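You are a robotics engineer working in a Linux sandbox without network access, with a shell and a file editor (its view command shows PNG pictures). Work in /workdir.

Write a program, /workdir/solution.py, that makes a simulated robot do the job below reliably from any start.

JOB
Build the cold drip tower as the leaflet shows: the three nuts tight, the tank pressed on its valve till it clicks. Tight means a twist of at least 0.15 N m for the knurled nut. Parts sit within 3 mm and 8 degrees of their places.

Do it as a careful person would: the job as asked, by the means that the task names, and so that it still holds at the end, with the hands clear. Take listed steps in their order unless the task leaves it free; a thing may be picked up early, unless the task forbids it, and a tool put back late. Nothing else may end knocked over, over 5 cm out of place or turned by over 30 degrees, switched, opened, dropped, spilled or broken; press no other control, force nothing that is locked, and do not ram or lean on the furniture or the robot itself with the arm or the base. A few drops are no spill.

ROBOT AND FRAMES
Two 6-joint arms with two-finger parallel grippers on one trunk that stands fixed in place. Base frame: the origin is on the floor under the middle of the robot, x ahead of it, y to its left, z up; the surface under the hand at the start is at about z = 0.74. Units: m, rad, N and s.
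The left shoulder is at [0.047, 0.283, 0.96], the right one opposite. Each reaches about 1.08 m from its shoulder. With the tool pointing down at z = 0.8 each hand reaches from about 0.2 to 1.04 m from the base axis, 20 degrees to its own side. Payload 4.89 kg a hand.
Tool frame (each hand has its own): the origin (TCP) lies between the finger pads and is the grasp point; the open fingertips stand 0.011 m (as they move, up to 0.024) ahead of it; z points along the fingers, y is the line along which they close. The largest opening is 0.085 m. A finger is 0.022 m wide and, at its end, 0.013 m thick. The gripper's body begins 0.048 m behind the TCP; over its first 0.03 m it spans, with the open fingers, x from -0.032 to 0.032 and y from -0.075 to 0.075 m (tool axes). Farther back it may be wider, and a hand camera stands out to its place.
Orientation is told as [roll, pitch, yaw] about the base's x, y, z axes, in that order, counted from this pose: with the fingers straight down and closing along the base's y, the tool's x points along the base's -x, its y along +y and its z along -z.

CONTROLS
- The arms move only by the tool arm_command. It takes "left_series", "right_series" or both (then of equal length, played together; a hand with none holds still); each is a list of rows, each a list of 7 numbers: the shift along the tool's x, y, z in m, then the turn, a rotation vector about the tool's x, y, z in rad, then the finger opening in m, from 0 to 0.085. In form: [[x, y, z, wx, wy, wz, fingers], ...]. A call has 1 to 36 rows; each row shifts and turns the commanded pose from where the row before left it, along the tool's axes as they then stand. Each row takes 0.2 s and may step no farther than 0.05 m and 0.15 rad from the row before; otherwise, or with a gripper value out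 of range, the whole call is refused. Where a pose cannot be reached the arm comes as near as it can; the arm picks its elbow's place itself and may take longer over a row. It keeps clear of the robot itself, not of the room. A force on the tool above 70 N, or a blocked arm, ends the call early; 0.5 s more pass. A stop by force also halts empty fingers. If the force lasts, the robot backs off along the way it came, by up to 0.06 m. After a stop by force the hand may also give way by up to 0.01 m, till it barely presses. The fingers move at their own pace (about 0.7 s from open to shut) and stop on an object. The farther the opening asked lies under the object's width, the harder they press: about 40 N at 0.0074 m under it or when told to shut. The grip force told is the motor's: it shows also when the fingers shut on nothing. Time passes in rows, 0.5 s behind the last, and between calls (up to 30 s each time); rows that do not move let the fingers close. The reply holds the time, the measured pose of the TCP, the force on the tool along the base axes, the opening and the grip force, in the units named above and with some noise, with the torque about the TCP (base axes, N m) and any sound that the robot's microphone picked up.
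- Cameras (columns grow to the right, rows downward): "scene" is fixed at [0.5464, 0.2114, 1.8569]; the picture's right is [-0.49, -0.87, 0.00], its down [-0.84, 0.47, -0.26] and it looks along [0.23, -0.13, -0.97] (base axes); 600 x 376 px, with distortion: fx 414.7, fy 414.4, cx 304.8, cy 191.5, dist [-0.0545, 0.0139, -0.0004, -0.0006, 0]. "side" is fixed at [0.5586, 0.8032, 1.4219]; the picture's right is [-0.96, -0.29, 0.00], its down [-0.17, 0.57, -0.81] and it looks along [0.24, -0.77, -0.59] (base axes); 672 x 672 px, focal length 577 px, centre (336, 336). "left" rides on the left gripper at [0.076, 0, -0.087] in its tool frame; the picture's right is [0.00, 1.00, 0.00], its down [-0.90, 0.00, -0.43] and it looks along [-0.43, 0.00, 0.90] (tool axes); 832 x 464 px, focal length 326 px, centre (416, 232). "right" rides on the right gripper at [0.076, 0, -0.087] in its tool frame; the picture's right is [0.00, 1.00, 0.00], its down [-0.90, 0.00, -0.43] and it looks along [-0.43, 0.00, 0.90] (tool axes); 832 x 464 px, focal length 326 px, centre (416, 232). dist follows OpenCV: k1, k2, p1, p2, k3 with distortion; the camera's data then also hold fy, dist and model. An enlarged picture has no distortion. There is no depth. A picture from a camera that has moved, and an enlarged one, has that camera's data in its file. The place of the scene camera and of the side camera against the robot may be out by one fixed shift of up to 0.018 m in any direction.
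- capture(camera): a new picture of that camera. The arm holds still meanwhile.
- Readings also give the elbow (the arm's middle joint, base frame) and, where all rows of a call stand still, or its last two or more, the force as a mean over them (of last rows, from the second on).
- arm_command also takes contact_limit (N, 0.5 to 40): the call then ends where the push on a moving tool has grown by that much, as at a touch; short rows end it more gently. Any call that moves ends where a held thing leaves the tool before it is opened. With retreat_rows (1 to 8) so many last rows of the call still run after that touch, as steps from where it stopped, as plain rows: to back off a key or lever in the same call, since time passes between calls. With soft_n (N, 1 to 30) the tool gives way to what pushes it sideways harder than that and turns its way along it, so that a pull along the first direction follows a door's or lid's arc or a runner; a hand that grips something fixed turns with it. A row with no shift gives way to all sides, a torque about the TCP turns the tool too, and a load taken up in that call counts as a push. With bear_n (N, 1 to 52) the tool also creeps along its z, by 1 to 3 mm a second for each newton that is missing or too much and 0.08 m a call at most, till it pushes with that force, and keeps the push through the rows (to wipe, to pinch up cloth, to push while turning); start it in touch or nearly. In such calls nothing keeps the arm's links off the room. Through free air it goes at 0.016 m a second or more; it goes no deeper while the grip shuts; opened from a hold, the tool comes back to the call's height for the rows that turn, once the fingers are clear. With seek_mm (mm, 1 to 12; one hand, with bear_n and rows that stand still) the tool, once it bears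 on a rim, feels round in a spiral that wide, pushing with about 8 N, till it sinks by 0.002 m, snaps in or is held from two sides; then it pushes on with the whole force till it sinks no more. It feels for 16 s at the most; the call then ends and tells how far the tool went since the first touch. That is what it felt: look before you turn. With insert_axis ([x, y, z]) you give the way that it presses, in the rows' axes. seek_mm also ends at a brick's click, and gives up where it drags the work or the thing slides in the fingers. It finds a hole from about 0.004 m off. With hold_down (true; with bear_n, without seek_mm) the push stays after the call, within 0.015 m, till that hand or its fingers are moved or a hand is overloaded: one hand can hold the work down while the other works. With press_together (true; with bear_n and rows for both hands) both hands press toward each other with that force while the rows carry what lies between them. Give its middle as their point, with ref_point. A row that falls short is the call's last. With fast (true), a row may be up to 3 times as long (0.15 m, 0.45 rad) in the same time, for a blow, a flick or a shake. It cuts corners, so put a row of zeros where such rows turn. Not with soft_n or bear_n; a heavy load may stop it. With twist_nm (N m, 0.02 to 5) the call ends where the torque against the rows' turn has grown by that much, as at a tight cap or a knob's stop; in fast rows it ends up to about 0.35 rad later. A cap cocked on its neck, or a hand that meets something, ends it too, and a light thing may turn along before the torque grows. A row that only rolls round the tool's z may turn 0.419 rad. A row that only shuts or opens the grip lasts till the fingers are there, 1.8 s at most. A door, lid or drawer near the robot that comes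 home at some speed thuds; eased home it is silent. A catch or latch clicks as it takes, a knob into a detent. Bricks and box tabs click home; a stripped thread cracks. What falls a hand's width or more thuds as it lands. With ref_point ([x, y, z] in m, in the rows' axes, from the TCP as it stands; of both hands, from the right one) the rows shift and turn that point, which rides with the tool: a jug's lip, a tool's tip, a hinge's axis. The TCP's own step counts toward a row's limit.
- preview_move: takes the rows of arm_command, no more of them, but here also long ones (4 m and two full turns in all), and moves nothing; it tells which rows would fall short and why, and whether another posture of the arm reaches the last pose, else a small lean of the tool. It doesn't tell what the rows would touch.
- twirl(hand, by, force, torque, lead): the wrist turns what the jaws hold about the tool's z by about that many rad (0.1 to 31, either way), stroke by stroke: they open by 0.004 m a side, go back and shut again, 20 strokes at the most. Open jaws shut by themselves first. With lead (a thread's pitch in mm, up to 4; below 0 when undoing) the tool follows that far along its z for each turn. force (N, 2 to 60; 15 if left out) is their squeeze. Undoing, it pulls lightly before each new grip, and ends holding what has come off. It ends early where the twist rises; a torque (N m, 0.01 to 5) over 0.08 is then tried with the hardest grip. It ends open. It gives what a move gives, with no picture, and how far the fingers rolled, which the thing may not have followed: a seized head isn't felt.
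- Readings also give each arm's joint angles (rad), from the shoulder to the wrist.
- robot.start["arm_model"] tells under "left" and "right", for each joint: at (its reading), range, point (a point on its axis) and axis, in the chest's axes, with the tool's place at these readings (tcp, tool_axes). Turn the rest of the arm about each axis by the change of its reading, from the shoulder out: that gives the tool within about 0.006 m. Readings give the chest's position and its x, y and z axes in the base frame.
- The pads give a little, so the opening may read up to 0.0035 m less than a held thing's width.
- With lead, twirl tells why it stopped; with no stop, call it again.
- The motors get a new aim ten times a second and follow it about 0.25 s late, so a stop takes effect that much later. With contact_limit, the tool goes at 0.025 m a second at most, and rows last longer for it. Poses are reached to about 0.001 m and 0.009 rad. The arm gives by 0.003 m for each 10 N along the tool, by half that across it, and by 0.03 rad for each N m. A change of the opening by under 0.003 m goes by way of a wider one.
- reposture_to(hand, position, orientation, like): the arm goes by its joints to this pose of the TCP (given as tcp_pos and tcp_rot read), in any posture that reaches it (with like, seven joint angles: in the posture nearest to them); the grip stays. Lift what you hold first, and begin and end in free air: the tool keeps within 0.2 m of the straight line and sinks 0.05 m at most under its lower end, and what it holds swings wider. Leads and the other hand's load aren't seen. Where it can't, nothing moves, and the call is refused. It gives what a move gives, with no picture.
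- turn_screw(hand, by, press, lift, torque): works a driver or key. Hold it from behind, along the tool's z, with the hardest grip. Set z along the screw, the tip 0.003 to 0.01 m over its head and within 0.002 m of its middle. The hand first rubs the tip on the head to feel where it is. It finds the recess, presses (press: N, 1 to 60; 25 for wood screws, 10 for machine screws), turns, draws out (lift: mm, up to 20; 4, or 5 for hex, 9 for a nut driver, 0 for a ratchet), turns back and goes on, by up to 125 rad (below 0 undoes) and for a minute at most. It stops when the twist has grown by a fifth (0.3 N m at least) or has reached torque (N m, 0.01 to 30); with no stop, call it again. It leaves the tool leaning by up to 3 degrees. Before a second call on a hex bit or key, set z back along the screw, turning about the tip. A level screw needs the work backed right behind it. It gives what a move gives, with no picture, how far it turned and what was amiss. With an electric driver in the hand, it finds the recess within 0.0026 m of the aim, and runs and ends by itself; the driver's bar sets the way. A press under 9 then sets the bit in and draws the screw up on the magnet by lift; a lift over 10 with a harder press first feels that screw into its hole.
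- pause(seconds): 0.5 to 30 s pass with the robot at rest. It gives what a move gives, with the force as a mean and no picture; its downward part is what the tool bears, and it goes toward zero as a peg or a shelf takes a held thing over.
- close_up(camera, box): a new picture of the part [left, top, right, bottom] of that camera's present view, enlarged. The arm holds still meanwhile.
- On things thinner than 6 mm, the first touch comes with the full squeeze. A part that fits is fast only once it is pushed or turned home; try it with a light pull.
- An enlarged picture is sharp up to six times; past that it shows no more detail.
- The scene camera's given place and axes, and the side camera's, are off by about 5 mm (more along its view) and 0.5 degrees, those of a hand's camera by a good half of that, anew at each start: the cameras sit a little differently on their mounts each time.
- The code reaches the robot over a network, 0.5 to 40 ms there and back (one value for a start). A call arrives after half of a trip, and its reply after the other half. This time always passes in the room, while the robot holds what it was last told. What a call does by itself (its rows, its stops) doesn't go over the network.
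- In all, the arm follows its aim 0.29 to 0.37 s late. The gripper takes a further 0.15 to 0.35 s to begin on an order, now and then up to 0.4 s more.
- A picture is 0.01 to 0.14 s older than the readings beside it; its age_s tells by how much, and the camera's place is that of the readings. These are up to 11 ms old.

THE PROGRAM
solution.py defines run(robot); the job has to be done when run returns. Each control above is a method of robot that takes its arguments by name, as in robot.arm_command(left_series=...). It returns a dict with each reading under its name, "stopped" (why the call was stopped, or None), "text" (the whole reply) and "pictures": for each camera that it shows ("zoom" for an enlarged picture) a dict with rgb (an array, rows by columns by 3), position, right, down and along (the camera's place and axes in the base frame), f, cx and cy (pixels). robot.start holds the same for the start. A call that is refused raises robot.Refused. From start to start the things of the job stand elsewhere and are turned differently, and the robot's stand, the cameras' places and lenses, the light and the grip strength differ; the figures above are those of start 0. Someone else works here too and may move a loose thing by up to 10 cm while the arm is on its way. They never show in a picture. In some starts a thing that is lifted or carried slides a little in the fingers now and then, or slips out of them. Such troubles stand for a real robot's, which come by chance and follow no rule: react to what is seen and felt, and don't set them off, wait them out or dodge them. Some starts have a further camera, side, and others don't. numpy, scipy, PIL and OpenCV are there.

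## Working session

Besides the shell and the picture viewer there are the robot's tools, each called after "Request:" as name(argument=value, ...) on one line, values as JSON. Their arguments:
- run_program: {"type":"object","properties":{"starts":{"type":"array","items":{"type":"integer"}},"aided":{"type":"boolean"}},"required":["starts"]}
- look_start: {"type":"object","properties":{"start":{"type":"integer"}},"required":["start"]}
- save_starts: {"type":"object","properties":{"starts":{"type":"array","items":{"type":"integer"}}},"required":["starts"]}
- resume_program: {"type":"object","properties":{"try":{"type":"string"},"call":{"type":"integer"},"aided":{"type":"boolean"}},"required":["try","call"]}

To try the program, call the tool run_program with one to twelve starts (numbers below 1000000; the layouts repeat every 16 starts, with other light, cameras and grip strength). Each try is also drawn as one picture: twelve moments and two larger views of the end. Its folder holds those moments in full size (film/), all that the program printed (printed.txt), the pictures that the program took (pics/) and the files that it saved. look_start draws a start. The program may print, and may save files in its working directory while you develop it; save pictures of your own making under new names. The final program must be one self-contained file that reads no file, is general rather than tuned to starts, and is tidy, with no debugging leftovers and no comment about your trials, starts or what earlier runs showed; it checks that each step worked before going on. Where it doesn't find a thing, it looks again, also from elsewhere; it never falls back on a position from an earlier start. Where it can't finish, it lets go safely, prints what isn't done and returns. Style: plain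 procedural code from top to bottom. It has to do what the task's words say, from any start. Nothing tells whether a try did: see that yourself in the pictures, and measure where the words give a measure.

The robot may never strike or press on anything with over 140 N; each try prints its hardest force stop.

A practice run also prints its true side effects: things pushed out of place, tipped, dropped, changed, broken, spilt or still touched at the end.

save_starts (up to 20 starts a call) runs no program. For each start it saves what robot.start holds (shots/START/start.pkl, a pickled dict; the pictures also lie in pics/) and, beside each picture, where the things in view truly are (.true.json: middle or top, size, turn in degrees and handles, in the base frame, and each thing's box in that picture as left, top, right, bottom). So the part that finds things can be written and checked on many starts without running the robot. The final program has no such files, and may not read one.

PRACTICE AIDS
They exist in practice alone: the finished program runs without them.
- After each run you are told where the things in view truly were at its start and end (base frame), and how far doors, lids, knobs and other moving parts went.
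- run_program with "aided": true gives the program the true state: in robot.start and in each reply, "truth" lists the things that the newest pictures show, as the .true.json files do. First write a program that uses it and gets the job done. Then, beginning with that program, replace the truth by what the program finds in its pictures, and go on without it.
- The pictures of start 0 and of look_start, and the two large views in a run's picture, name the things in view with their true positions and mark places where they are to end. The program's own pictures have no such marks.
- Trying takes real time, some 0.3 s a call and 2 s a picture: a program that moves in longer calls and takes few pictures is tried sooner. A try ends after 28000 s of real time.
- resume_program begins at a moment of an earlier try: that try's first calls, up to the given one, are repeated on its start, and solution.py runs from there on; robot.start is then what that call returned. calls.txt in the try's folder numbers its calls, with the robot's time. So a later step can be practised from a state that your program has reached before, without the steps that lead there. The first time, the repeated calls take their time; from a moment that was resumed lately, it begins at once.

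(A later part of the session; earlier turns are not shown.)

```bash
cd /workdir; cat dev/p2_fit.py dev/p3_arm.py
```

```text
# ---------------------------------------------------------------- fitting a shape to the edges in pictures

PROFILE = np.linspace(-1, 1, 61)
FLAT = np.array([1, 1, 0, 0, 0, 1])


def camera_of(picture):
    """The pose of the camera that took a picture, corrected for how it sits on its mount."""
    error = picture['mount']
    return chain(picture['pose'], (error[:3], turn(error[3:])))


def project(picture, points):
    local = placed(inverse(camera_of(picture)), points)
    pixels = local[..., :2] / np.maximum(local[..., 2:], 1e-3) * picture['f'] + [picture['cx'] - 0.5, picture['cy'] - 0.5]
    return pixels.astype(np.float32)


def in_view(picture, points, blockers):
    height, width = picture['image'].shape[:2]
    pixels = project(picture, points)
    seen = ((pixels > 4) & (pixels < [width - 5, height - 5])).all(1)
    for shape, pose in blockers:
        if seen.any():
            seen[seen] = ~hidden(points[seen], camera_of(picture)[0], shape, pose)
    return seen


def sample(image, pixels):
    return cv2.remap(image, pixels[..., 0], pixels[..., 1], cv2.INTER_LINEAR, borderMode=cv2.BORDER_REPLICATE)


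def visible_edges(picture, shape, pose, others):
    """The shape's edge points that this picture shows, with their tangents, in the shape's frame."""
    eye = camera_of(picture)[0]
    points, tangents = model_edges(shape, placed(inverse(pose), eye))
    seen = in_view(picture, placed(pose, points), [(shape, pose)] + list(others) + picture['hands'])
    seen &= np.linalg.norm(np.cross(unit(placed(pose, points) - eye), tangents @ pose[1].T), axis=1) > 0.2
    return points[seen], tangents[seen]


def edge_profiles(picture, edges, pose, span):
    """For each edge point: its place, its normal across the view, and the edge strength along that normal."""
    points, tangents = placed(pose, edges[0]), edges[1] @ pose[1].T
    rays = points - camera_of(picture)[0]
    normals = unit(np.cross(rays, tangents))
    pixel = np.linalg.norm(rays, axis=1).mean() / picture['f']
    centre = project(picture, points)
    across = (project(picture, points + normals * MM) - centre)[:, None] / MM
    along = unit(project(picture, points + tangents * MM) - centre)[:, None]
    line = centre[:, None] + across * (PROFILE * span).astype(np.float32)[:, None]
    half = across * np.float32(max(0.8 * pixel, span / 40))
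    stride = np.float32(np.clip(0.5 * MM / pixel, 0.8, 2))
    one, two = (sum(sample(picture['image'], line + sign * half + along * (k * stride)) for k in (-1, 0, 1)) / 3 + 10
                for sign in (1, -1))
    change = (one - two) / (one + two)
    grey = change.mean(2)
    strength = np.sqrt(grey ** 2 + 4 * ((change - grey[..., None]) ** 2).sum(2))
    return points, normals, strength / (strength + 0.06)


def edge_offsets(strength, span, width):
    """The offset of the best edge near each model point, and how much it counts."""
    peak = (strength[:, 1:-1] >= strength[:, :-2]) & (strength[:, 1:-1] > strength[:, 2:])
    worth = peak * np.maximum(strength[:, 1:-1] - 0.2, 0) * np.exp(-0.5 * (PROFILE[1:-1] * span / width) ** 2)
    best, rows = worth.argmax(1) + 1, np.arange(len(strength))
    before, at, after = (strength[rows, best + k] for k in (-1, 0, 1))
    part = np.clip(0.5 * (before - after) / np.minimum(before - 2 * at + after, -1e-6), -1, 1)
    return (PROFILE[best] + part * (PROFILE[1] - PROFILE[0])) * span, worth.max(1)


def pixel_size(picture, point):
    return np.linalg.norm(point - picture['pose'][0]) / picture['f']


def fit(pictures, shape, pose, spread, others=(), axes=EYE, pivot=None):
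    """Moves a shape onto its edges in the pictures.

    spread gives how far it may be off: three shifts and three turns along the given axes, the turns about the pivot.
    Returns the pose, the share of its edge points that found an edge, and the number of points seen.
    """
    random = np.random.default_rng(0)
    pivot = pose[0] if pivot is None else pivot
    spread = np.asarray(spread, float)
    basis = (np.kron(np.eye(2), axes) * spread)[:, spread > 0]
    start, state = pose, np.zeros(basis.shape[1])

    def moved():
        step = basis @ state
        return pivot + step[:3] + turn(step[3:]) @ (start[0] - pivot), turn(step[3:]) @ start[1]

    def measure(views, span):
        parts = [edge_profiles(picture, edges, moved(), span) for picture, edges in views]
        points, normals, strength = (np.concatenate(column) for column in zip(*parts))
        return np.hstack([normals, np.cross(points - pivot - basis[:3] @ state, normals)]) @ basis, strength

    def find_views():
        views = [(picture, visible_edges(picture, shape, moved(), others)) for picture in pictures]
        return [view for view in views if len(view[1][0]) > 5]

    views = find_views()
    if not views:
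        return pose, 0.0, 0
    pixel = np.mean([pixel_size(picture, pose[0]) for picture, _ in views])
    fine = max(1.5 * pixel, 0.3 * MM)
    doubt = np.percentile(np.linalg.norm(measure(views, fine)[0], axis=1), 90)
    scale = 1.0
    while doubt * scale > 0.7 * fine:
        span = 2.5 * doubt * scale + 2 * fine
        slopes, strength = measure(views, span)
        strength = strength - ndimage.uniform_filter1d(strength, 21, axis=1)
        slopes, rows = (slopes * 30 / span).astype(np.float32), np.arange(len(slopes))[:, None]
        trials = random.normal(size=(500 * min(len(state) - 1, 3) + 300, len(state))) * scale
        for blur in (2.5, 1.8, 1.2, 0.8):
            smooth = ndimage.gaussian_filter1d(strength, blur, axis=1)
            index = np.clip((slopes @ trials.T.astype(np.float32) + 30.5).astype(np.int32), 0, 60)
            score = smooth[rows, index].mean(0) - 0.002 * ((state + trials) ** 2).sum(1)
            elite = trials[np.argsort(-score)[:20]]
            trials = np.vstack([elite, np.repeat(elite, 15, 0) + random.normal(size=(300, len(state))) * scale * blur / 10])
        state = state + elite[0]
        scale *= 0.35
    views = find_views()
    if not views:
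        return pose, 0.0, 0
    for width in (1.5 * fine, fine, 0.7 * fine, 0.7 * fine):
        slopes, strength = measure(views, 3 * fine)
        offsets, weights = edge_offsets(strength, 3 * fine, width)
        weighted = slopes.T * weights / fine ** 2
        state = state + np.linalg.solve(weighted @ slopes + np.eye(len(state)), weighted @ offsets - state)
    return moved(), float(((weights > 0.05) & (np.abs(offsets) < 0.7 * fine)).mean()), len(offsets)


# ---------------------------------------------------------------- reach and clearance

FINGERS_DOWN = np.diag([-1.0, 1.0, -1.0])
CAMERA = np.array([0.0767, 0, -0.0863]), Rotation.from_matrix([[0, -0.9027, -0.4304], [1, 0, 0], [0, -0.4304, 0.9027]]).as_matrix()
OPEN = 0.085
UPPER_ARM, FOREARM, LONGEST = 0.425, 0.392, 0.803


def fingertip(gap):
    """How far the fingertips stand ahead of the TCP at this opening."""
    return np.sqrt(0.05715 ** 2 - (gap / 2 - 0.0059) ** 2) - 0.033


def hand_balls(gap):
    """Balls (x, y, z, radius) in the tool frame that fill the gripper and its camera."""
    y, z = gap / 2 / MM, fingertip(gap) / MM
    half = [(x, y + 3.5, z - back, 4) for x in (-8, 0, 8) for back in (3, 10, 18, 26, 34)]
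    half += [(x, y + 8.5, z - back, 5) for x in (-5, 5) for back in (12, 22, 32)]
    half += [(0, y + 8, z - 47, 14), (0, y + 24, z - 50, 12), (0, y / 2 + 10, z / 2 - 62, 18), (0, 12, -65, 19), (0, 28, -88, 21)]
    half += [(x, 68, -back, 9) for x in (-7, 7) for back in (41, 55, 70, 85)]
    body = [(82, 0, -98, 23), (50, 0, -117, 13), (-44, 0, -101, 27)] + [(0, 0, -back, 41) for back in (128, 165, 205, 242, 268)]
    return np.array(half + [(x, -y, z, r) for x, y, z, r in half] + body) * MM


def shape_balls(shape):
    """Small balls spread over a shape."""
    points = []
    for prism in shape:
        kind, x, y, half_x, _, _, z0, z1 = prism
        if kind != HOLE:
            rim = outline(prism)[0]
            rim = rim[::len(rim) // int(np.clip(half_x / 0.003, 4, 22))]
            rim = np.vstack([rim, (rim[::2] + [x, y]) / 2, [[x, y]]]) if half_x > 0.03 else rim
            points += [np.column_stack([rim, np.full(len(rim), z)]) for z in np.linspace(z0, z1, 2 + int((z1 - z0) / 0.03))]
    points = np.vstack(points)
    return np.column_stack([points, np.zeros(len(points))])


def arm_axes(hand, tips, ways):
    """For TCP places and tool directions: the shoulder, the wrist, the normal of the arm's plane, and the wrist's middle link."""
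    shoulder = np.array([0.06, 0.42 * SIDE[hand], 0.96])
    wrist = tips - 0.242 * ways
    out = wrist - shoulder
    bearing = np.arctan2(out[:, 1], out[:, 0]) + SIDE[hand] * np.arcsin(np.minimum(0.134 / np.hypot(out[:, 0], out[:, 1]), 1))
    across = np.column_stack([-np.sin(bearing), np.cos(bearing), np.zeros(len(out))])
    return shoulder, wrist, across, unit(np.cross(ways, across))


def postures_of(hand, poses):
    """Poses as rows of place, tool direction and roll of the last joint; such rows can be blended."""
    tips, frames = np.array([p for p, _ in poses]), np.array([r for _, r in poses])
    link = arm_axes(hand, tips, frames[:, :, 2])[3]
    roll = np.arctan2((link * frames[:, :, 1]).sum(1), -(link * frames[:, :, 0]).sum(1))
    return np.column_stack([tips, frames[:, :, 2], roll])


def frames_of(hand, postures):
    ways, roll = unit(postures[:, 3:6]), postures[:, 6:]
    link = arm_axes(hand, postures[:, :3], ways)[3]
    x = -np.cos(roll) * link - np.sin(roll) * np.cross(ways, link)
    return np.stack([x, np.cross(ways, x), ways], 2)


def body_balls(hand, postures, balls):
    """Centres and radii of the balls of hand and arm in each posture, and how far within reach each posture is."""
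    frames = frames_of(hand, postures)
    shoulder, wrist, across, link = arm_axes(hand, postures[:, :3], frames[:, :, 2])
    outward, bend = across * SIDE[hand], wrist - 0.1 * link
    end = bend + 0.134 * outward
    length = np.linalg.norm(end - shoulder, axis=1, keepdims=True)
    cosine = np.clip((UPPER_ARM ** 2 + length ** 2 - FOREARM ** 2) / (2 * UPPER_ARM * length), -1, 1)
    elbow = shoulder + UPPER_ARM * (cosine * (end - shoulder) + np.sqrt(1 - cosine ** 2) * np.cross(end - shoulder, across)) / length
    arm = [wrist - 0.05 * link, bend, bend - 0.025 * link, bend + 0.05 * outward, bend + 0.1 * outward, end + 0.025 * outward]
    arm += [end + (elbow - end) * k / 7 for k in range(8)] + [elbow - 0.138 * outward]
    centres = np.concatenate([postures[:, None, :3] + balls[:, :3] @ frames.transpose(0, 2, 1), np.stack(arm, 1)], 1)
    radii = np.concatenate([balls[:, 3], [0.045, 0.047, 0.053, 0.056, 0.06, 0.06] + [0.07] * 9])
    spare = np.min([LONGEST - length[:, 0], length[:, 0] - 0.3, 0.2 * (2.9 - np.abs(postures[:, 6])),
                    0.2 * (0.9 - np.abs((frames[:, :, 2] * across).sum(1)))], 0)
    return centres, radii, spare


def room_distance(job, points, skip=()):
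    """The distance from points to the table, the wall, the leaflet and all known things but those to skip."""
    x, y, z = np.moveaxis(points, -1, 0)
    distance = np.minimum(np.maximum(z - TABLE, 0.57 - x), 1.24 - x)
    distance = np.minimum(distance, np.maximum(0.85 * (1.03 - x) + 0.52 * (z - TABLE), 0.05 - y))
    for thing in job.things:
        if thing.pose is not None and not thing.hand and all(thing is not other for other in skip):
            local = placed(inverse(thing.pose), points)
            near = prism_distance(bounds(thing.shape), local) < np.minimum(distance, 0.11)
            if near.any():
                own = np.min([prism_distance(prism, local[near]) for prism in thing.shape if prism[0] != HOLE], 0)
                distance[near] = np.minimum(distance[near], own)
    return distance


def bounds(shape):
    return (SOLID, 0, 0, max(abs(p[1]) + p[3] for p in shape), max(abs(p[2]) + p[4] for p in shape), 0,
            min(p[6] for p in shape), max(p[7] for p in shape))


def loaded_balls(job, hand):
    """The balls of a hand as it is now, with what it holds."""
    balls = [hand_balls(job.reply[hand + '_finger_gap'])]
    for thing in job.things:
        if thing.hand == hand:
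            load = shape_balls(thing.shape)
            balls.append(np.column_stack([placed(thing.grasp, load[:, :3]), load[:, 3]]))
    return np.vstack(balls)


def arm_now(job, hand):
    centres, radii, _ = body_balls(hand, postures_of(hand, [job.aim[hand]]), loaded_balls(job, hand))
    return centres[0], radii


def clearance(job, hand, postures, balls, skip=(), other=None):
    """For each posture: the room left round hand and arm, and the reach to spare. other holds the other arm's balls."""
    centres, radii, spare = body_balls(hand, postures, balls)
    room = np.full(len(postures), -1.0)
    good = spare > -0.01
    if good.any():
        room[good] = (room_distance(job, centres[good], skip) - radii).min(1)
    if good.any() and other is not None:
        mine, theirs = radii > 0.008, other[1] > 0.008
        apart = cdist(centres[good][:, mine].reshape(-1, 3), other[0][theirs]) - other[1][theirs]
        room[good] = np.minimum(room[good], (apart.min(1).reshape(good.sum(), -1) - radii[mine]).min(1) - 0.03)
    return room, spare


def blend(corners, stride=0.02):
    """Postures at even steps along the straight pieces between corner postures."""
    pieces = [corners[:1]]
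    for a, b in zip(corners, corners[1:]):
        pieces.append(np.linspace(a, b, 2 + int(travel_length(b - a) / stride))[1:])
    return np.vstack(pieces)


def travel_length(step):
    return np.maximum(np.linalg.norm(step[..., :3], axis=-1), 0.4 * np.linalg.norm(step[..., 3:], axis=-1))


def find_path(job, hand, goal):
    """The corner postures of a short way to the goal that stays within reach and well clear of everything, or None."""
    random = np.random.default_rng(0)
    ends, balls, other = postures_of(hand, [job.aim[hand], goal]), loaded_balls(job, hand), arm_now(job, OTHER[hand])
    end_room, end_spare = clearance(job, hand, ends, balls, other=other)
    for margin, size in ((0.035, 0.1), (0.03, 0.2), (0.02, 0.3), (0.012, 0.35)):
        paths = np.tile(ends[[0, 0, 1, 1]], (120, 1, 1))
        vias = paths[1:, 1:3]
        vias += (vias[:, ::-1] - vias) * random.random((119, 2, 1)) ** 3 * 0.5
        vias[..., :3] += size * random.random((119, 2, 1)) * random.uniform([-1.2, -0.5, -0.1], [0.1, 0.5, 1], (119, 2, 3))
        vias[..., 3] += 2 * size * random.random((119, 2)) ** 2
        vias[..., 3:6] = unit(vias[..., 3:6])
        for corners in paths[np.argsort(travel_length(np.diff(paths, axis=1)).sum(1))]:
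            postures = blend(corners)
            away = np.linalg.norm(postures[:, None, :3] - ends[:, :3], axis=2)
            needed = np.minimum(margin, (end_room - MM + 0.3 * away).min(1))
            if (body_balls(hand, postures, balls[:1])[2] >= min(0, end_spare.min() - MM)).all():
                if (clearance(job, hand, postures, balls, other=other)[0] >= needed).all():
                    return corners
    return None


# ---------------------------------------------------------------- moving the arms

def tool_pose(job, hand):
    """The measured pose of a TCP."""
    return np.array(job.reply[hand + '_tcp_pos']), Rotation.from_euler('xyz', job.reply[hand + '_tcp_rot']).as_matrix() @ FINGERS_DOWN


def take_reply(job, hand, reply, resync=False):
    """Keeps the readings; after a call that didn't run as given, the commanded pose is the measured one."""
    job.reply = reply
    now = tool_pose(job, hand)
    astray = np.linalg.norm(now[0] - job.aim[hand][0]) > 0.008 or np.linalg.norm(turn_of(now[1].T @ job.aim[hand][1])) > 0.03
    if resync or astray or reply['stopped'] or 'short by' in reply['text']:
        job.aim[hand] = now
    for thing in job.things:
        if thing.hand == hand:
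            thing.pose = chain(now, thing.grasp)


def follow(job, hand, poses, rest=0, **options):
    """Runs through the poses, one a row, and then rests for some rows. Returns why it was stopped, or None."""
    poses = list(poses) + [poses[-1]] * rest
    for first in range(0, len(poses), 36):
        rows = []
        for pose in poses[first:first + 36]:
            shift, rotation = chain(inverse(job.aim[hand]), pose)
            rows.append([float(v) for v in (*shift, *turn_of(rotation), job.gap[hand])])
            job.aim[hand] = pose
        take_reply(job, hand, job.robot.arm_command(**{hand + '_series': rows}, **options))
        if job.reply['stopped'] or job.aim[hand] is not pose:
            return job.reply['stopped'] or 'the arm fell short'
    return None


def straight(job, hand, goal, stride=0.02, **options):
    """Moves the TCP to a pose on a straight line."""
    start = job.aim[hand]
    shift, spin = goal[0] - start[0], turn_of(start[1].T @ goal[1])
    count = 1 + int(max(np.linalg.norm(shift) / stride, np.linalg.norm(spin) / min(10 * stride, 0.14)))
    return follow(job, hand, [(start[0] + shift * k, start[1] @ turn(spin * k)) for k in np.arange(1, count + 1) / count], **options)


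def travel(job, hand, goal, rest=2):
    """Moves the TCP to a pose round all that is in the way. Tells whether it got there."""
    corners = find_path(job, hand, goal)
    if corners is None:
        return False
    postures = blend(corners, 0.03 if any(thing.hand == hand for thing in job.things) else 0.045)
    poses = list(zip(postures[:, :3], frames_of(hand, postures)))
    rows = []
    for a, b in zip(poses, poses[1:]):
        spin = turn_of(a[1].T @ b[1])
        count = 1 + int(np.linalg.norm(spin) / 0.145)
        rows += [(a[0] + (b[0] - a[0]) * k, a[1] @ turn(spin * k)) for k in np.arange(1, count + 1) / count]
    return follow(job, hand, rows, rest) is None


def settle(job, hand, goal, point=np.zeros(3), tolerance=0.35 * MM):
    """Corrects the arm's small errors till a point of the tool frame is where the goal pose has it."""
    for _ in range(5):
        error = placed(goal, point) - placed(tool_pose(job, hand), point)
        if np.linalg.norm(error * [1, 1, 0.4]) < tolerance:
            return
        straight(job, hand, shifted(job.aim[hand], 0.75 * error), rest=1)


def grip(job, hand, gap):
    """Sets the opening and returns what it then reads."""
    job.gap[hand] = float(np.clip(gap, 0, OPEN))
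    follow(job, hand, [job.aim[hand]])
    return job.reply[hand + '_finger_gap']
```

```bash
cd /workdir; cat dev/p4_look.py dev/p5_grasp.py dev/lib2.py
```

```text
# ---------------------------------------------------------------- taking pictures

WIDTH, HEIGHT, FOCAL = 832, 464, 326.4


def hand_shape(gap):
    """The gripper as prisms in the tool frame, to tell what it hides."""
    y, z = gap / 2 / MM, fingertip(gap) / MM
    shape = [slab(19, 40, 1, -90, -47), disc(39, -290, -90)]
    for side in (1, -1):
        shape += [slab(12, 7.5, 1, z - 38, z + 1, (0, side * (y + 6.3))), slab(19, 17, 1, z - 62, z - 38, (0, side * (y + 14))),
                  slab(19, y / 2 + 3, 1, -70, z - 52, (0, side * (y / 2 + 10))), slab(15, 9, 1, -90, -31, (0, side * 68))]
    return shape


def picture_of(job, hand, data):
    frame = Rotation.from_matrix(np.column_stack([data['right'], data['down'], data['along']])).as_matrix()
    hands = [(hand_shape(job.reply[name + '_finger_gap']), tool_pose(job, name)) for name in SIDE]
    return {'pose': (np.array(data['position']), frame), 'f': data['f'], 'cx': data['cx'], 'cy': data['cy'], 'hand': hand,
            'mount': job.mount[hand].copy(), 'hands': hands, 'image': cv2.GaussianBlur(data['rgb'].astype(np.float32), (0, 0), 0.7)}


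def capture(job, hand):
    return picture_of(job, hand, job.robot.capture(camera=hand)['pictures'][hand])


def look(job, hand, points, border=0.008):
    """An enlarged picture from a hand's camera that takes in these points and a border round them."""
    local = placed(inverse(chain(tool_pose(job, hand), CAMERA)), points)
    size = np.array([WIDTH, HEIGHT])
    pixels = np.clip(local[:, :2] / np.maximum(local[:, 2:], 0.02) * FOCAL + size / 2, 0, size)
    box = size * np.clip(((np.ptp(pixels, axis=0) + 2 * border * FOCAL / max(local[:, 2].mean(), 0.05)) / size).max(), 1 / 6, 1)
    corner = np.clip((pixels.min(0) + pixels.max(0) - box) / 2, 0, size - box)
    reply = job.robot.close_up(camera=hand, box=[int(v) for v in (*corner, *(corner + box))])
    return picture_of(job, hand, reply['pictures']['zoom'])


def points_of(thing, pose=None):
    return placed(pose or thing.pose, shape_balls(thing.shape)[:, :3])


def viewpoints(point, elevations, distances):
    """Tool poses whose camera sees the point from all round."""
    poses = []
    for heading in np.radians(np.arange(-150, 151, 12)):
        for elevation in np.radians(elevations):
            sight = np.array([np.cos(heading) * np.cos(elevation), np.sin(heading) * np.cos(elevation), -np.sin(elevation)])
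            for aside in (0.3, 0.6):
                frame = tool_frame(heading, np.pi / 2 - elevation - aside)
                poses += [(point - sight * distance - frame @ CAMERA[0], frame) for distance in distances]
    return poses


def watch(job, hand, point, elevations, distances, wish, skip=(), other=None):
    """Brings a hand's camera to where it sees the point freely. wish rates the directions from which it may look."""
    other = other or arm_now(job, OTHER[hand])
    poses = [job.aim[hand]] + viewpoints(point, elevations, distances)
    postures = postures_of(hand, poses)
    room, spare = clearance(job, hand, postures, hand_balls(OPEN), other=other)
    cameras = [chain(pose, CAMERA) for pose in poses]
    back = np.array([camera[0] for camera in cameras]) - point
    ray = point + unit(back)[:, None] * np.linspace(0.025, 0.25, 16)[:, None]
    free = np.minimum(room_distance(job, ray, skip).min(1),
                      (cdist(ray.reshape(-1, 3), other[0]) - other[1]).min(1).reshape(len(ray), -1).min(1))
    cost = 2 * np.clip(1 - free / 0.012, 0, 2) - wish(unit(back)) + np.linalg.norm(back, axis=1) + 0.3 * np.clip(1 - room / 0.05, 0, 1)
    cost += 0.5 * travel_length(postures - postures[0]) + 0.25 * (np.arange(len(poses)) > 0)
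    cost[(room < 0.022) | (spare < 0.005)] = np.inf
    local = placed(inverse(cameras[0]), point)
    elevation = np.degrees(np.arcsin(unit(back[0])[2]))
    if (np.abs(local[:2]) > np.array([0.4, 0.38]) * local[2]).any() or not min(elevations) - 6 < elevation < max(elevations) + 8 \
            or not 0.8 * min(distances) < local[2] < 1.15 * max(distances):
        cost[0] = np.inf
    job.gap[hand] = OPEN
    for k in np.argsort(cost)[:3]:
        if np.isfinite(cost[k]) and (k == 0 or travel(job, hand, poses[k])):
            return True
    return False


# ---------------------------------------------------------------- choosing how to hold a part

# the width between the fingers (for a deck: where the inner finger bears), the height of the pads' lowest corner,
# the tilts of the tool that suit the part, and in how many turns the part fits its place
GRIPS = {
    'base': (70.5, 20.8, (0, 12, 25, 40), 1),
    'carafe': (57.5, 45, (0, 15, 30, 45), 24),
    'dark leg': (10, 101, (0, 15, 30, 45), 4),
    'dark deck': (20.9, 1, (0, 15, 30, 45), 1),
    'cup': (46, 38, (0, 15, 30, 45), 24),
    'sieve': (12, 46, (0, 15, 30, 45), 24),
    'plate': (14, 10, (0, 15, 30, 45), 24),
    'pale leg': (20, 58, (0, 15, 30, 45), 4),
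    'pale deck': (6.8, 5.5, (45,), 1),
    'nut': (24, 6, (0, 15, 30, 45), 24),
    'valve': (32, 19.5, (0, 15, 30, 45), 24),
    'tank': (58, 45, (0, 15, 30, 45), 24),
    'lid': (14, 10.5, (0, 15, 30, 45), 24),
}
DECK_EDGES = (74, 69, 38, 69)


def tool_frame(heading, tilt):
    return turn(UP * heading) @ turn([0, -tilt, 0]) @ FINGERS_DOWN


def grasp_option(at, heading, tilt, low, width, slack, shift=0.0):
    """A way to hold a part: the tool's pose in the part's frame, the width held, and the opening to come down with."""
    frame = tool_frame(heading, tilt)
    middle = np.array([at[0], at[1], low + 0.011 * (np.cos(tilt) + abs(np.sin(tilt)))])
    return SimpleNamespace(pose=(middle - (fingertip(width) - 0.011) * frame[:, 2] + shift, frame),
                           tilt=tilt, width=width, opening=min(width + 2 * slack, OPEN))


def grasp_options(thing):
    """Round parts are held across their middle; a deck is held between its middle hole and an edge."""
    width, low, tilts, _ = GRIPS[thing.name]
    tilts, options = np.radians(sorted(set(tilts) | {-tilt for tilt in tilts})), []
    for tilt in tilts:
        if 'deck' in thing.name:
            slack, shift = (2, 0.5) if thing.name == 'pale deck' else (5, 0)
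            for quarter, edge in enumerate(DECK_EDGES):
                way = turn(UP * quarter * np.pi / 2)[:, 1] * MM
                options += [grasp_option(way * (edge + width) / 2, quarter * np.pi / 2 + flip, tilt, low * MM,
                                         (edge - width) * MM, slack * MM, way * shift) for flip in (0, np.pi)]
        else:
            count = 4 if thing.name == 'dark leg' else 24
            options += [grasp_option((0, 0), heading, tilt, low * MM, width * MM, (5 if thing.name == 'base' else 9) * MM)
                        for heading in np.arange(count) * 2 * np.pi / count]
    return options


def hover_height(thing):
    """How far over its grasp the open hand is well clear of the part."""
    return max(bounds(thing.shape)[7] - GRIPS[thing.name][1] * MM + 0.02, 0.045)


def pose_costs(job, hand, poses, opening, rise, skip, least=1.5 * MM):
    """How awkward each tool pose is, together with the way straight up from it; infinite where it can't be done."""
    postures = postures_of(hand, [shifted(pose, UP * rise * k) for pose in poses for k in (0, 0.5, 1)])
    centres, radii, spare = body_balls(hand, postures, hand_balls(opening))
    spare = spare.reshape(-1, 3).min(1)
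    costs, good = np.full(len(poses), np.inf), spare > 0.002
    if good.any():
        room = (room_distance(job, centres[np.repeat(good, 3)], skip) - radii).reshape(good.sum(), 3, -1)
        crowding = (np.clip(1 - room / 0.025, 0, 1) ** 2).max(1) @ np.where(radii > 0.008, 1.0, 0.03)
        cost = crowding + np.clip(1 - spare[good] / 0.035, 0, 1) + 0.1 * np.abs(postures[::3, 6][good])
        costs[good] = np.where((room - np.where(radii > 0.008, 4 * MM, 0)).min((1, 2)) > least, cost, np.inf)
    return costs


def best_placing(job, hand, thing, grasp, width, place):
    """The cost and the pose of the best of a part's turns at its place, when held with this tool pose."""
    poses = [chain(place.pose, upright(0, 0, 0, 2 * np.pi * k / place.turns)) for k in range(place.turns)]
    tools = [chain(pose, grasp) for pose in poses]
    costs = pose_costs(job, hand, tools, min(width + 0.008, OPEN), max(place.depth + 0.012, 0.03), [thing] + place.skip, -0.5 * MM)
    costs[[lean_of((None, -frame)) > place.tilt + 0.1 for _, frame in tools]] = np.inf
    return costs.min(), poses[costs.argmin()]


def choose_grasp(job, thing, place, hands=('left', 'right')):
    """The hand and the grasp that suit both the part where it is and its place, or None."""
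    options, best = grasp_options(thing), (np.inf, None)
    skip = [] if thing.name == 'base' else [thing]
    for hand in hands:
        costs = np.full(len(options), np.inf)
        for opening in {option.opening for option in options}:
            same = [k for k, option in enumerate(options) if option.opening == opening]
            poses = [chain(thing.pose, options[k].pose) for k in same]
            costs[same] = pose_costs(job, hand, poses, opening, hover_height(thing), skip, -0.5 * MM)
        costs += [abs(option.tilt) + 0.1 * (option.tilt < 0) for option in options]
        tried = set()
        for k in np.argsort(costs):
            if costs[k] >= best[0] or (place.turns == 24 and options[k].tilt in tried):
                continue
            tried.add(options[k].tilt)
            total = costs[k] + best_placing(job, hand, thing, options[k].pose, options[k].width, place)[0]
            if total < best[0]:
                best = total, (hand, options[k])
    return best[1]


import time
NAMES={'tower base':'base','coffee carafe':'carafe','filter cup':'cup','filter sieve':'sieve','shower plate':'plate','drip valve':'valve','tank lid':'lid','knurled nut':'nut'}
def log(*a):
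    with open('log.txt','a') as f: print(*a,file=f)
def true_pose(t):
    n=NAMES.get(t['name'],t['name']); yaw=np.radians(t['yaw'])
    off={'base':15,'dark deck':18,'pale deck':18}.get(n,0)*MM
    p=np.array([t['centre'][0],t['centre'][1],t['foot_top_z'][0]])-turn(UP*yaw)@[0,off,0]
    return n,(p,turn(UP*yaw))
def tool(yaw,tilt): return Rotation.from_euler('xyz',[0,-tilt,yaw]).as_matrix()@FINGERS_DOWN
def begin(robot):
    job=SimpleNamespace(robot=robot,reply=robot.start,things=[],aim={},gap={},mount={h:np.zeros(6) for h in SIDE})
    for h in SIDE: job.aim[h]=tool_pose(job,h); job.gap[h]=OPEN
    for t in robot.start.get('truth',[]):
        n,p=true_pose(t); job.things.append(SimpleNamespace(name=n,shape=SHAPES[n],pose=p,hand=None))
    return job
def brief(job,h,tag=''):
    st=job.reply
    extra=[l for l in st['text'].split('\n') if not l.startswith(('left_','right_','chest','time_s','left joints','right joints'))]
    p,R=tool_pose(job,h)
    log(tag,h[0],'t',st['time_s'],st[h+'_tcp_pos'],'err',np.round((p-job.aim[h][0])*1000,1),'F',st[h+'_wrist_force'],'T',st[h+'_wrist_torque'],'gap',st[h+'_finger_gap'],st[h+'_finger_force'],extra)
def tell(job,name,cams=('scene',),near=None):
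    for c in cams:
        ts=[t for t in job.robot.capture(camera=c)['truth'] if NAMES.get(t['name'],t['name'])==name]
        if near is not None: ts=sorted([t for t in ts if np.linalg.norm(np.array(t['centre'])[:2]-near[:2])<0.15],key=lambda t:np.linalg.norm(np.array(t['centre'])-near))
        if ts:
            log('   truth',ts[0]['name'],ts[0]['centre'],ts[0]['yaw'],ts[0]['tilt'],ts[0]['foot_top_z']); return true_pose(ts[0])[1]
    log('   not seen',name)
def named(job,n): return [t for t in job.things if t.name==n]
def pinch(at,heading,tilt,low,width):
    R=tool(heading,tilt)
    c=np.array([at[0],at[1],low+0.009*np.cos(tilt)+0.011*abs(np.sin(tilt))])
    return c-(fingertip(width)-0.009)*R[:,2],R
def zoom(job,h,P,mag):
    v=placed(inverse(chain(tool_pose(job,h),CAMERA)),P); u=416+326.4*v[0]/v[2]; w=232+326.4*v[1]/v[2]
    W=832/mag; H=464/mag
    l=np.clip(u-W/2,0,832-W); t=np.clip(w-H/2,0,464-H)
    return job.robot.close_up(camera=h,box=[int(l),int(t),int(l+W),int(t+H)])
def view_pose(P,yaw,tilt,dist,off=0.25):
    R=tool(yaw,tilt)
    a=unit(R@CAMERA[1]@np.array([0,-off,1]))
    return np.array(P)-a*dist-R@CAMERA[0],R
def go(job,h,g,tag='go'):
    ok=travel(job,h,g); brief(job,h,tag+' '+str(ok))
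    if not ok: raise RuntimeError('no path')
```

```bash
cd /workdir; cat dev/e9.py dev/e13.py dev/t6.py dev/tools.py
```

```text
PARK={h:(np.array([0.52,0.36*s,1.05]),tool(0,0)) for h,s in SIDE.items()}
def pick(job,thing,place,hands=('left','right')):
    c=choose_grasp(job,thing,place,hands)
    if c is None: raise RuntimeError('no grasp '+thing.name)
    h,o=c; log('=====',thing.name,h,'tilt',round(np.degrees(o.tilt)),'w',o.width)
    if np.linalg.norm(job.aim[OTHER[h]][0]-PARK[OTHER[h]][0])>0.01: go(job,OTHER[h],PARK[OTHER[h]],'park')
    job.gap[h]=o.opening
    for k in range(3):
        g=chain(thing.pose,o.pose); go(job,h,shifted(g,UP*hover_height(thing)),'hover')
        p=tell(job,thing.name,(h,),near=thing.pose[0]) if not getattr(thing,'blind',0) else None
        if p is None: break
        d=np.linalg.norm(p[0]-thing.pose[0]); thing.pose=(p[0],p[1] if GRIPS[thing.name][3]<24 else thing.pose[1])
        if d<0.005: break
    g=chain(thing.pose,o.pose)
    straight(job,h,shifted(g,UP*0.008),stride=0.012,rest=1); settle(job,h,shifted(g,UP*0.008))
    straight(job,h,shifted(job.aim[h],-UP*0.008),stride=0.002,contact_limit=3); log('  at',np.round((tool_pose(job,h)[0]-g[0])*1000,1))
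    grip(job,h,o.width-0.011); brief(job,h,'grip')
    now=tool_pose(job,h); thing.grasp=chain(inverse(now),thing.pose)
    thing.grasp[0][1]+=inverse(o.pose)[0][1]-thing.grasp[0][1]
    thing.hand=h; thing.width=o.width
    straight(job,h,shifted(job.aim[h],UP*0.02),stride=0.005)
    return h
def carry(job,h,thing,place,off=(0,0,0)):
    _,pose=best_placing(job,h,thing,inverse(thing.grasp),thing.width,place)
    g=chain(shifted(pose,np.array(off)*MM),inverse(thing.grasp))
    go(job,h,shifted(g,UP*(place.depth+0.012)),'over')
    a=shifted(g,UP*(place.depth+0.003))
    straight(job,h,a,stride=0.005,rest=1); settle(job,h,a,thing.grasp[0])
    return pose,g
def lower(job,h,thing,place,pose,lim=6):
    straight(job,h,shifted(job.aim[h],-UP*(place.depth+0.007)),stride=0.002,contact_limit=lim); brief(job,h,'lower')
    log('  >>> off by',np.round((thing.pose[0]-pose[0])*1000,1))
def release(job,h,thing,pose):
    thing.hand=None; thing.pose=pose
    grip(job,h,thing.width+0.008); straight(job,h,shifted(job.aim[h],UP*min(0.035,hover_height(thing))),stride=0.008,rest=1)
    return tell(job,thing.name,(h,),near=pose[0])
def spot(base,x,y,z,depth,turns=24,tilt=1,skip=()):
    return SimpleNamespace(pose=chain(base.pose,upright(x*MM,y*MM,z*MM)),depth=depth*MM,turns=turns,tilt=tilt,skip=list(skip))
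def fitin(job,thing,place,lim=6,off=(0,0,0)):
    h=pick(job,thing,place); pose,g=carry(job,h,thing,place,off); lower(job,h,thing,place,pose,lim); return release(job,h,thing,pose)
def start0(robot):
    job=begin(robot)
    for n,p in (('nut',(0.7024,0.0579)),('nut',(0.6176,0.1946)),('tank',(0.6873,-0.1169))):
        job.things.append(SimpleNamespace(name=n,shape=SHAPES[n],pose=upright(*p,0.74),hand=None,blind=1))
    return job
import os
N=[0]
def save(job,pics,thing,target,tag,truth=None):
    N[0]+=1
    pickle.dump(dict(tag=tag,pics=[dict(p,image=p['image'].round().astype(np.uint8)) for p in pics],name=thing.name,index=[t is thing for t in job.things].index(True),things=[(t.name,t.pose,t.hand) for t in job.things],target=target,tools={h:tool_pose(job,h) for h in SIDE}),open('rec%02d.pkl'%N[0],'wb'))
def full(job,thing,place,lim=6,off=(0,0,0),seek=6,keep=False):
    h=pick(job,thing,place); o=OTHER[h]
    _,pose=best_placing(job,h,thing,inverse(thing.grasp),thing.width,place)
    g=chain(shifted(pose,np.array(off)*MM),inverse(thing.grasp))
    joint=pose[0]+UP*(place.depth+0.005)
    c,r,_=body_balls(h,postures_of(h,[shifted(g,UP*z) for z in (0,place.depth+0.03)]),hand_balls(thing.width+0.008))
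    own=unit((chain(g,CAMERA)[0]-joint)*[1,1,0])
    ok=watch(job,o,joint,(12,22),(0.28,0.34),lambda d:np.linalg.norm(np.cross(d,own),axis=1),other=(c.reshape(-1,3),np.tile(r,2))); brief(job,o,'watch %s'%ok)
    go(job,h,shifted(g,UP*(place.depth+0.01)),'over')
    pts=np.vstack([points_of(thing),pose[0]+UP*max(0,place.depth-0.03)])
    save(job,[look(job,k,pts,0.015) for k in (h,o)],thing,pose,'over'); tell(job,thing.name,(o,),near=pose[0])
    a=shifted(g,UP*(place.depth+0.003))
    straight(job,h,a,stride=0.005,rest=1); settle(job,h,a,thing.grasp[0])
    log('  start off',np.round((thing.pose[0]-pose[0])*1000,1))
    lower(job,h,thing,place,pose,lim)
    if thing.pose[0][2]-pose[0][2]>0.002 and seek:
        r=job.robot.arm_command(**{h+'_series':[[0,0,0,0,0,0,job.gap[h]]]*3},bear_n=seek,seek_mm=4,insert_axis=[float(v) for v in job.aim[h][1].T@-UP]); take_reply(job,h,r,True); brief(job,h,'seek')
        log('  >>> off by',np.round((thing.pose[0]-pose[0])*1000,1))
    if keep: return h,pose
    p=release(job,h,thing,pose); pts=points_of(thing)
    save(job,[look(job,k,pts,0.012) for k in (h,o)],thing,pose,'done')
    if p is not None and GRIPS[thing.name][3]<24: thing.pose=p
def run(robot):
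    v=int(os.getcwd().split('start')[-1])//16
    job=start0(robot)
    base=named(job,'base')[0]
    e=[0,1.2,2,3][v%4]
    offs=[(e,0,0),(0,e,0),(-0.7*e,-0.7*e,0)]
    base.pose=fitin(job,base,SimpleNamespace(pose=upright(0.772,0.075,0.74,-np.pi/2),depth=0.0,turns=1,tilt=1,skip=[]),lim=12)
    if v<4:
        for leg,at,f in zip(sorted(named(job,'pale leg'),key=lambda t:-t.pose[0][1]),POSTS,offs): full(job,leg,spot(base,*at,20,14,4),lim=8,off=f)
        full(job,named(job,'pale deck')[0],spot(base,0,0,105,22,1),lim=3,off=offs[1],seek=4)
        for nut,at,f in zip(named(job,'nut')[:2],POSTS[1:],offs):
            pl=spot(base,*at,115,12,tilt=0); h,pose=full(job,nut,pl,lim=3,off=np.array(f)*0.7,seek=0,keep=True); nut.hand=None; o=OTHER[h]
            for k in range(4):
                r=robot.twirl(hand=h,by=6.28 if k<1 else 30,lead=1.25,torque=0.2); take_reply(job,h,r,True); brief(job,h,'twirl'); log(r['stopped'],r[h+'_joint angles'])
                zoom(job,o,pose[0]+UP*0.01,6); tell(job,'nut',(o,),near=pose[0]); tell(job,'base',(o,))
                if r['stopped']: break
            job.gap[h]=0.034; release(job,h,nut,pose); save(job,[look(job,k,points_of(nut),0.012) for k in (h,o)],nut,pose,'done')
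        full(job,named(job,'valve')[0],spot(base,0,0,97,18),lim=4,off=offs[0])
        tank=named(job,'tank')[0]; pl=spot(base,0,0,129,10)
        h,pose=full(job,tank,pl,lim=4,off=offs[1],keep=True,seek=0)
        for lim in (10,20,30):
            straight(job,h,shifted(job.aim[h],-UP*0.015),stride=0.001,contact_limit=lim); brief(job,h,'press'); log('  >>> off by',np.round((tank.pose[0]-pose[0])*1000,1))
            if 'heard' in job.reply['text']: break
        release(job,h,tank,pose); save(job,[look(job,k,points_of(tank),0.012) for k in SIDE],tank,pose,'done')
        full(job,named(job,'lid')[0],spot(base,0,0,200,5),lim=4,off=offs[2])
    else:
        full(job,named(job,'carafe')[0],spot(base,0,0,20,6.5),off=offs[0])
        for leg,at,f in zip(sorted(named(job,'dark leg'),key=lambda t:-t.pose[0][1]),POSTS,offs): full(job,leg,spot(base,*at,20,14,4),lim=8,off=f)
        full(job,named(job,'dark deck')[0],spot(base,0,0,120,24,1),lim=4,off=offs[0])
        cup=named(job,'cup')[0]
        full(job,cup,spot(base,0,0,106,24),off=offs[1])
        sieve=named(job,'sieve')[0]; pl=spot(base,0,0,112,60,tilt=0,skip=[cup])
        h,pose=full(job,sieve,pl,lim=3,off=np.array(offs[2])*0.6,seek=0,keep=True)
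        sieve.width=0.008; release(job,h,sieve,pose); save(job,[look(job,k,points_of(sieve),0.012) for k in SIDE],sieve,pose,'done')
        full(job,named(job,'plate')[0],spot(base,0,0,167,5),lim=4,off=offs[0])
    for h in SIDE: go(job,h,PARK[h],'park')
    print('cpu',time.process_time())
exec(open('/workdir/solution.py').read())
import json,glob
st=pickle.load(open('/workdir/shots/0/start.pkl','rb'))
class Fake:
    Refused=ValueError
    def __init__(s): s.start=dict(st,truth=json.load(open('/workdir/shots/0/pics/000_side.true.json'))['things']); s.now=dict(s.start); s.t=0
    def arm_command(s,left_series=None,right_series=None,**k):
        for h,rows in (('left',left_series),('right',right_series)):
            if rows is None: continue
            assert 1<=len(rows)<=36
            p=np.array(s.now[h+'_tcp_pos']); R=Rotation.from_euler('xyz',s.now[h+'_tcp_rot']).as_matrix()@FINGERS_DOWN
            for r in rows:
                assert np.linalg.norm(r[:3])<=0.05 and np.linalg.norm(r[3:6])<=0.15,r
                p=p+R@r[:3]; R=R@turn(r[3:6])
            s.now=dict(s.now,text='',stopped=None); s.now[h+'_tcp_pos']=np.round(p,5).tolist(); s.now[h+'_tcp_rot']=Rotation.from_matrix(R@FINGERS_DOWN).as_euler('xyz').tolist(); s.now[h+'_finger_gap']=rows[-1][6]
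            s.now['time_s']+=0.2*len(rows)+0.5
        return s.now
    def capture(s,camera): return dict(s.now,truth=[],pictures=st['pictures'])
    def close_up(s,camera,box): return dict(s.now,truth=[],pictures={'zoom':st['pictures'][camera]})
    def twirl(s,**k): return s.now
for v in (0,64):
    os.makedirs('/tmp/f_start%d'%v,exist_ok=True); os.chdir('/tmp/f_start%d'%v); open('log.txt','w')
    _t=tell
    def tell(job,name,cams=(),near=None): return upright(0.772,0.075,0.74,-np.pi/2) if name=='base' and near is not None and abs(near[0]-0.772)<0.001 else None
    run(Fake())
import sys,json,glob,pickle,os
from PIL import Image
for f in sorted(glob.glob('/workdir/dev/p[0-4]_*.py')): exec(open(f).read())
def loadpic(png,mount=None):
    d=json.load(open(png[:-4]+'.json')); rgb=np.array(Image.open(png).convert('RGB'))
    R=Rotation.from_matrix(np.array([d['right'],d['down'],d['along']]).T).as_matrix()
    return dict(pose=(np.array(d['position']),R),f=d['f'],cx=d['cx'],cy=d['cy'],mount=np.zeros(6) if mount is None else mount,rgb=rgb,image=cv2.GaussianBlur(rgb.astype(np.float32),(0,0),0.7),hands=[])
def draw(pic,items,others=(),up=1):
    im=(255*(pic['rgb']/255.)**0.7).astype(np.uint8)
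    im=cv2.resize(im,None,fx=up,fy=up,interpolation=cv2.INTER_CUBIC)
    for k,(shape,pose) in enumerate(items):
        pts=visible_edges(pic,shape,pose,list(others)+[it for j,it in enumerate(items) if j!=k])[0]
        if len(pts)==0: continue
        for u,v in (project(pic,placed(pose,pts))+0.5)*up-0.5:
            cv2.circle(im,(int(u*16),int(v*16)),14,[(0,255,255),(255,0,255),(0,255,0)][k%3],-1,cv2.LINE_AA,4)
    return im
def crop(im,pic,P,half,up=1):
    u,v=(project(pic,np.array([P]))[0]*up).astype(int)
    big=np.pad(im,((half,half),(half,half),(0,0)))
    u=np.clip(u,0,im.shape[1]); v=np.clip(v,0,im.shape[0])
    return big[v:v+2*half,u:u+2*half][::-1,::-1]
def sheet(ims,cols,out='/workdir/pics/m1.png'):
    h=max(i.shape[0] for i in ims); w=max(i.shape[1] for i in ims)
    W=np.zeros((h*((len(ims)+cols-1)//cols),w*cols,3),np.uint8)
    for k,i in enumerate(ims): W[(k//cols)*h:(k//cols)*h+i.shape[0],(k%cols)*w:(k%cols)*w+i.shape[1]]=i
    Image.fromarray(W).save(out)
NAMES={'tower base':'base','coffee carafe':'carafe','filter cup':'cup','filter sieve':'sieve','shower plate':'plate','drip valve':'valve','tank lid':'lid','knurled nut':'nut'}
def true_pose(t):
    n=NAMES.get(t['name'],t['name']); yaw=np.radians(t['yaw'])
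    off={'base':15,'dark deck':18,'pale deck':18}.get(n,0)*MM
    p=np.array([t['centre'][0],t['centre'][1],t['foot_top_z'][0]])-turn(UP*yaw)@[0,off,0]
    return n,(p,turn(UP*yaw))
def truths(s):
    seen={}
    for f in sorted(glob.glob(f'/workdir/shots/{s%16}/pics/*.true.json')):
        for t in json.load(open(f))['things']: seen[(t['name'],tuple(t['centre']))]=t
    return [true_pose(t) for t in seen.values()]
def refine_shape(name,groups,params,iters=4):
    """groups: list of (pics,pose); params: list of lists of (prism,field) that change together"""
    shape=[list(p) for p in SHAPES[name]]; poses=[g[1] for g in groups]
    for it in range(iters):
        A=[];b=[];w=[]; n=len(params); G=len(groups)
        for gi,(pics,_) in enumerate(groups):
            pose=poses[gi]
            for pic in pics:
                eye=camera_of(pic)[0]; le=placed(inverse(pose),eye)
                pts,tan=model_edges(shape,le); own=np.concatenate([[k]*len(model_edges([p],le)[0]) for k,p in enumerate(shape)])
                seen=in_view(pic,placed(pose,pts),[(shape,pose)]+pic['hands'])
                if seen.sum()<5: continue
                pts,tan,own=pts[seen],tan[seen],own[seen]
                width=[0.9,0.6,0.35,0.25,0.25,0.25][it]*MM
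                P,N,S=edge_profiles(pic,(pts,tan),pose,3*width); off,wt=edge_offsets(S,3*width,width)
                J=np.zeros((len(P),n+4*G)); Nl=N@pose[1]
                for k,grp in enumerate(params):
                    for (pi,fld) in grp:
                        m=own==pi; pr=shape[pi]
                        if fld=='r':
                            flat=np.abs(tan[:,2])<0.5
                            out=np.where(flat[:,None],np.cross(tan,UP),unit((pts-[pr[1],pr[2],0])*[1,1,0]))
                            J[m,k]+=(out*Nl).sum(1)[m]
                        elif fld in('z0','z1'):
                            z=pr[6 if fld=='z0' else 7]; J[m&(np.abs(pts[:,2]-z)<1e-6),k]+=Nl[m&(np.abs(pts[:,2]-z)<1e-6),2]
                        elif fld=='x': J[m,k]+=Nl[m,0]*np.sign(pr[1])
                        elif fld=='y': J[m,k]+=Nl[m,1]
                J[:,n+4*gi:n+4*gi+3]=N; J[:,n+4*gi+3]=np.cross(P-pose[0],N)[:,2]
                A.append(J); b.append(off); w.append(wt)
        A=np.vstack(A); b=np.concatenate(b); w=np.concatenate(w)
        reg=np.diag([0.3]*n+[0.01,0.01,0.3,1e-5]*G)
        d=np.linalg.solve((A.T*w)@A+reg,(A.T*w)@b)
        for k,grp in enumerate(params):
            for pi,fld in grp:
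                pr=shape[pi]
                if fld=='r': pr[3]+=d[k];pr[4]+=d[k];pr[5]=max(pr[5]+d[k],0.0002) if pr[5]>0.001 else pr[5]
                elif fld=='x': pr[1]+=d[k]*np.sign(pr[1])
                else: pr[{'y':2,'z0':6,'z1':7}[fld]]+=d[k]
        for gi in range(G):
            e=d[n+4*gi:n+4*gi+4]; poses[gi]=(poses[gi][0]+e[:3],turn(UP*e[3])@poses[gi][1])
    print(name,'pose',np.round(poses[0][0],4))
    for p in shape: print('   ',p[0],np.round(np.array(p[1:])*1000,2))
    return shape,poses
```

View /workdir/start0/pics/000_side.png

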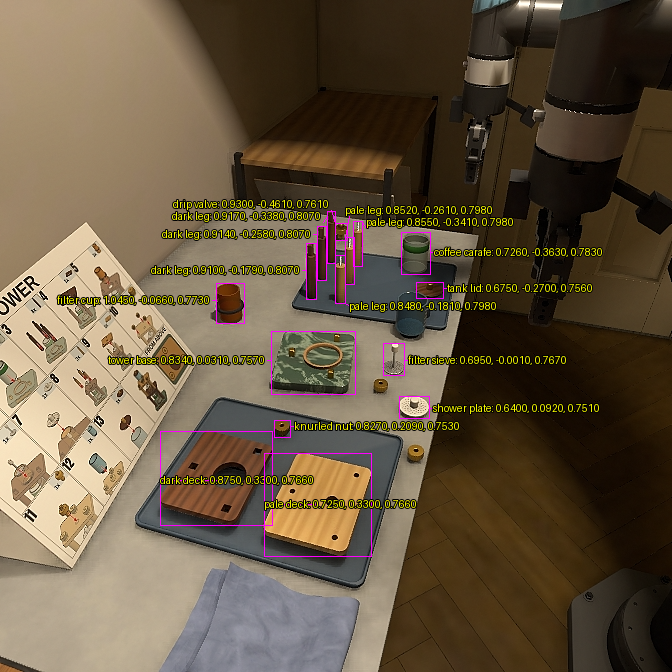

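```bash
cd /workdir; cat dev/showlog.sh; tail -n 20 /tmp/f_start0/log.txt | cut -c1-200; ls runs; ls runs/004_start0/pics | head -80 | tr '\n' ' '
```

```text
#!/bin/bash
sed 's/stopped in row \([0-9]*\) ([a-z]* hand): the force on the tool changed by as much as was asked; the commanded pose now lies on the row.s line, as far along as the tool got/STOP\1/g; s/ None \[\]//; s/  */ /g' $1
park True r t 2.1 [0.52, -0.36, 1.05] err [0. 0. 0.] F [-0.8, 0.1, -0.4] T [-0.01, 0.01, 0.01] gap 0.085 0.0 ['']
hover True l t 5.6 [0.81928, 0.02814, 0.82184] err [0. 0. 0.] F [0.3, -0.7, 1.1] T [-0.01, -0.02, 0.01] gap 0.0805 0.0 ['']
  at [0. 0. 0.]
grip l t 9.299999999999999 [0.81928, 0.02814, 0.77684] err [0. 0. 0.] F [0.3, -0.7, 1.1] T [-0.01, -0.02, 0.01] gap 0.05950000000000001 0.0 ['']
over True l t 12.899999999999999 [0.77201, 0.075, 0.78884] err [0. 0. 0.] F [0.3, -0.7, 1.1] T [-0.01, -0.02, 0.01] gap 0.05950000000000001 0.0 ['']
lower l t 15.299999999999999 [0.77201, 0.075, 0.77284] err [0. 0. 0.] F [0.3, -0.7, 1.1] T [-0.01, -0.02, 0.01] gap 0.05950000000000001 0.0 ['']
  >>> off by [ 0.  0. -4.]
===== pale leg right tilt 15 w 0.02
park True l t 21.2 [0.52001, 0.36, 1.05] err [0. 0. 0.] F [0.3, -0.7, 1.1] T [-0.01, -0.02, 0.01] gap 0.07850000000000001 0.0 ['']
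hover True r t 24.3 [0.84503, -0.17942, 0.89753] err [ 0.  0. -0.] F [-0.8, 0.1, -0.4] T [-0.01, 0.01, 0.01] gap 0.038000000000000006 0.0 ['']
  at [ 0.  0. -0.]
grip r t 28.4 [0.84503, -0.17942, 0.82903] err [ 0.  0. -0.] F [-0.8, 0.1, -0.4] T [-0.01, 0.01, 0.01] gap 0.009000000000000001 0.0 ['']
watch True l t 32.8 [0.70308, 0.14713, 0.88881] err [0. 0. 0.] F [0.3, -0.7, 1.1] T [-0.01, -0.02, 0.01] gap 0.085 0.0 ['']
over True r t 37.5 [0.82632, 0.07209, 0.86803] err [ 0.  0. -0.] F [-0.8, 0.1, -0.4] T [-0.01, 0.01, 0.01] gap 0.009000000000000001 0.0 ['']
  start off [ 0.  0. 17.]
lower r t 41.300000000000004 [0.82632, 0.07209, 0.84003] err [0. 0. 0.] F [-0.8, 0.1, -0.4] T [-0.01, 0.01, 0.01] gap 0.009000000000000001 0.0 ['']
  >>> off by [ 0.  0. -4.]
===== pale leg right tilt 15 w 0.02
park True l t 46.60000000000001 [0.52001, 0.36, 1.05] err [0. 0. 0.] F [0.3, -0.7, 1.1] T [-0.01, -0.02, 0.01] gap 0.085 0.0 ['']
hover False r t 46.60000000000001 [0.82632, 0.07209, 0.87503] err [ 0.  0. -0.] F [-0.8, 0.1, -0.4] T [-0.01, 0.01, 0.01] gap 0.028 0.0 ['']
002_start0
003_start0
004_start0
005_start0
006_start0
006_start1
006_start2
006_start3
006_start4
006_start5
006_start6
006_start7
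007_start10
007_start11
007_start12
007_start13
007_start14
007_start15
007_start8
007_start9
008_start0
009_start0
010_start0
011_start3
012_start0
013_start0
014_start0
015_start3
016_start3
017_start0
000_left.json 000_left.png 000_right.json 000_right.png 000_scene.json 000_scene.png 000_side.json 000_side.png 002_zoom.json 002_zoom.png 005_zoom.json 005_zoom.png 006_zoom.json 006_zoom.png 009_zoom.json 009_zoom.png 011_zoom.json 011_zoom.png 013_zoom.json 013_zoom.png 014_zoom.json 014_zoom.png 017_zoom.json 017_zoom.png 018_zoom.json 018_zoom.png 022_right.json 022_right.png 023_zoom.json 023_zoom.png 024_zoom.json 024_zoom.png 025_zoom.json 025_zoom.png 026_zoom.json 026_zoom.png 029_zoom.json 029_zoom.png 032_zoom.json 032_zoom.png 035_zoom.json 035_zoom.png 
```

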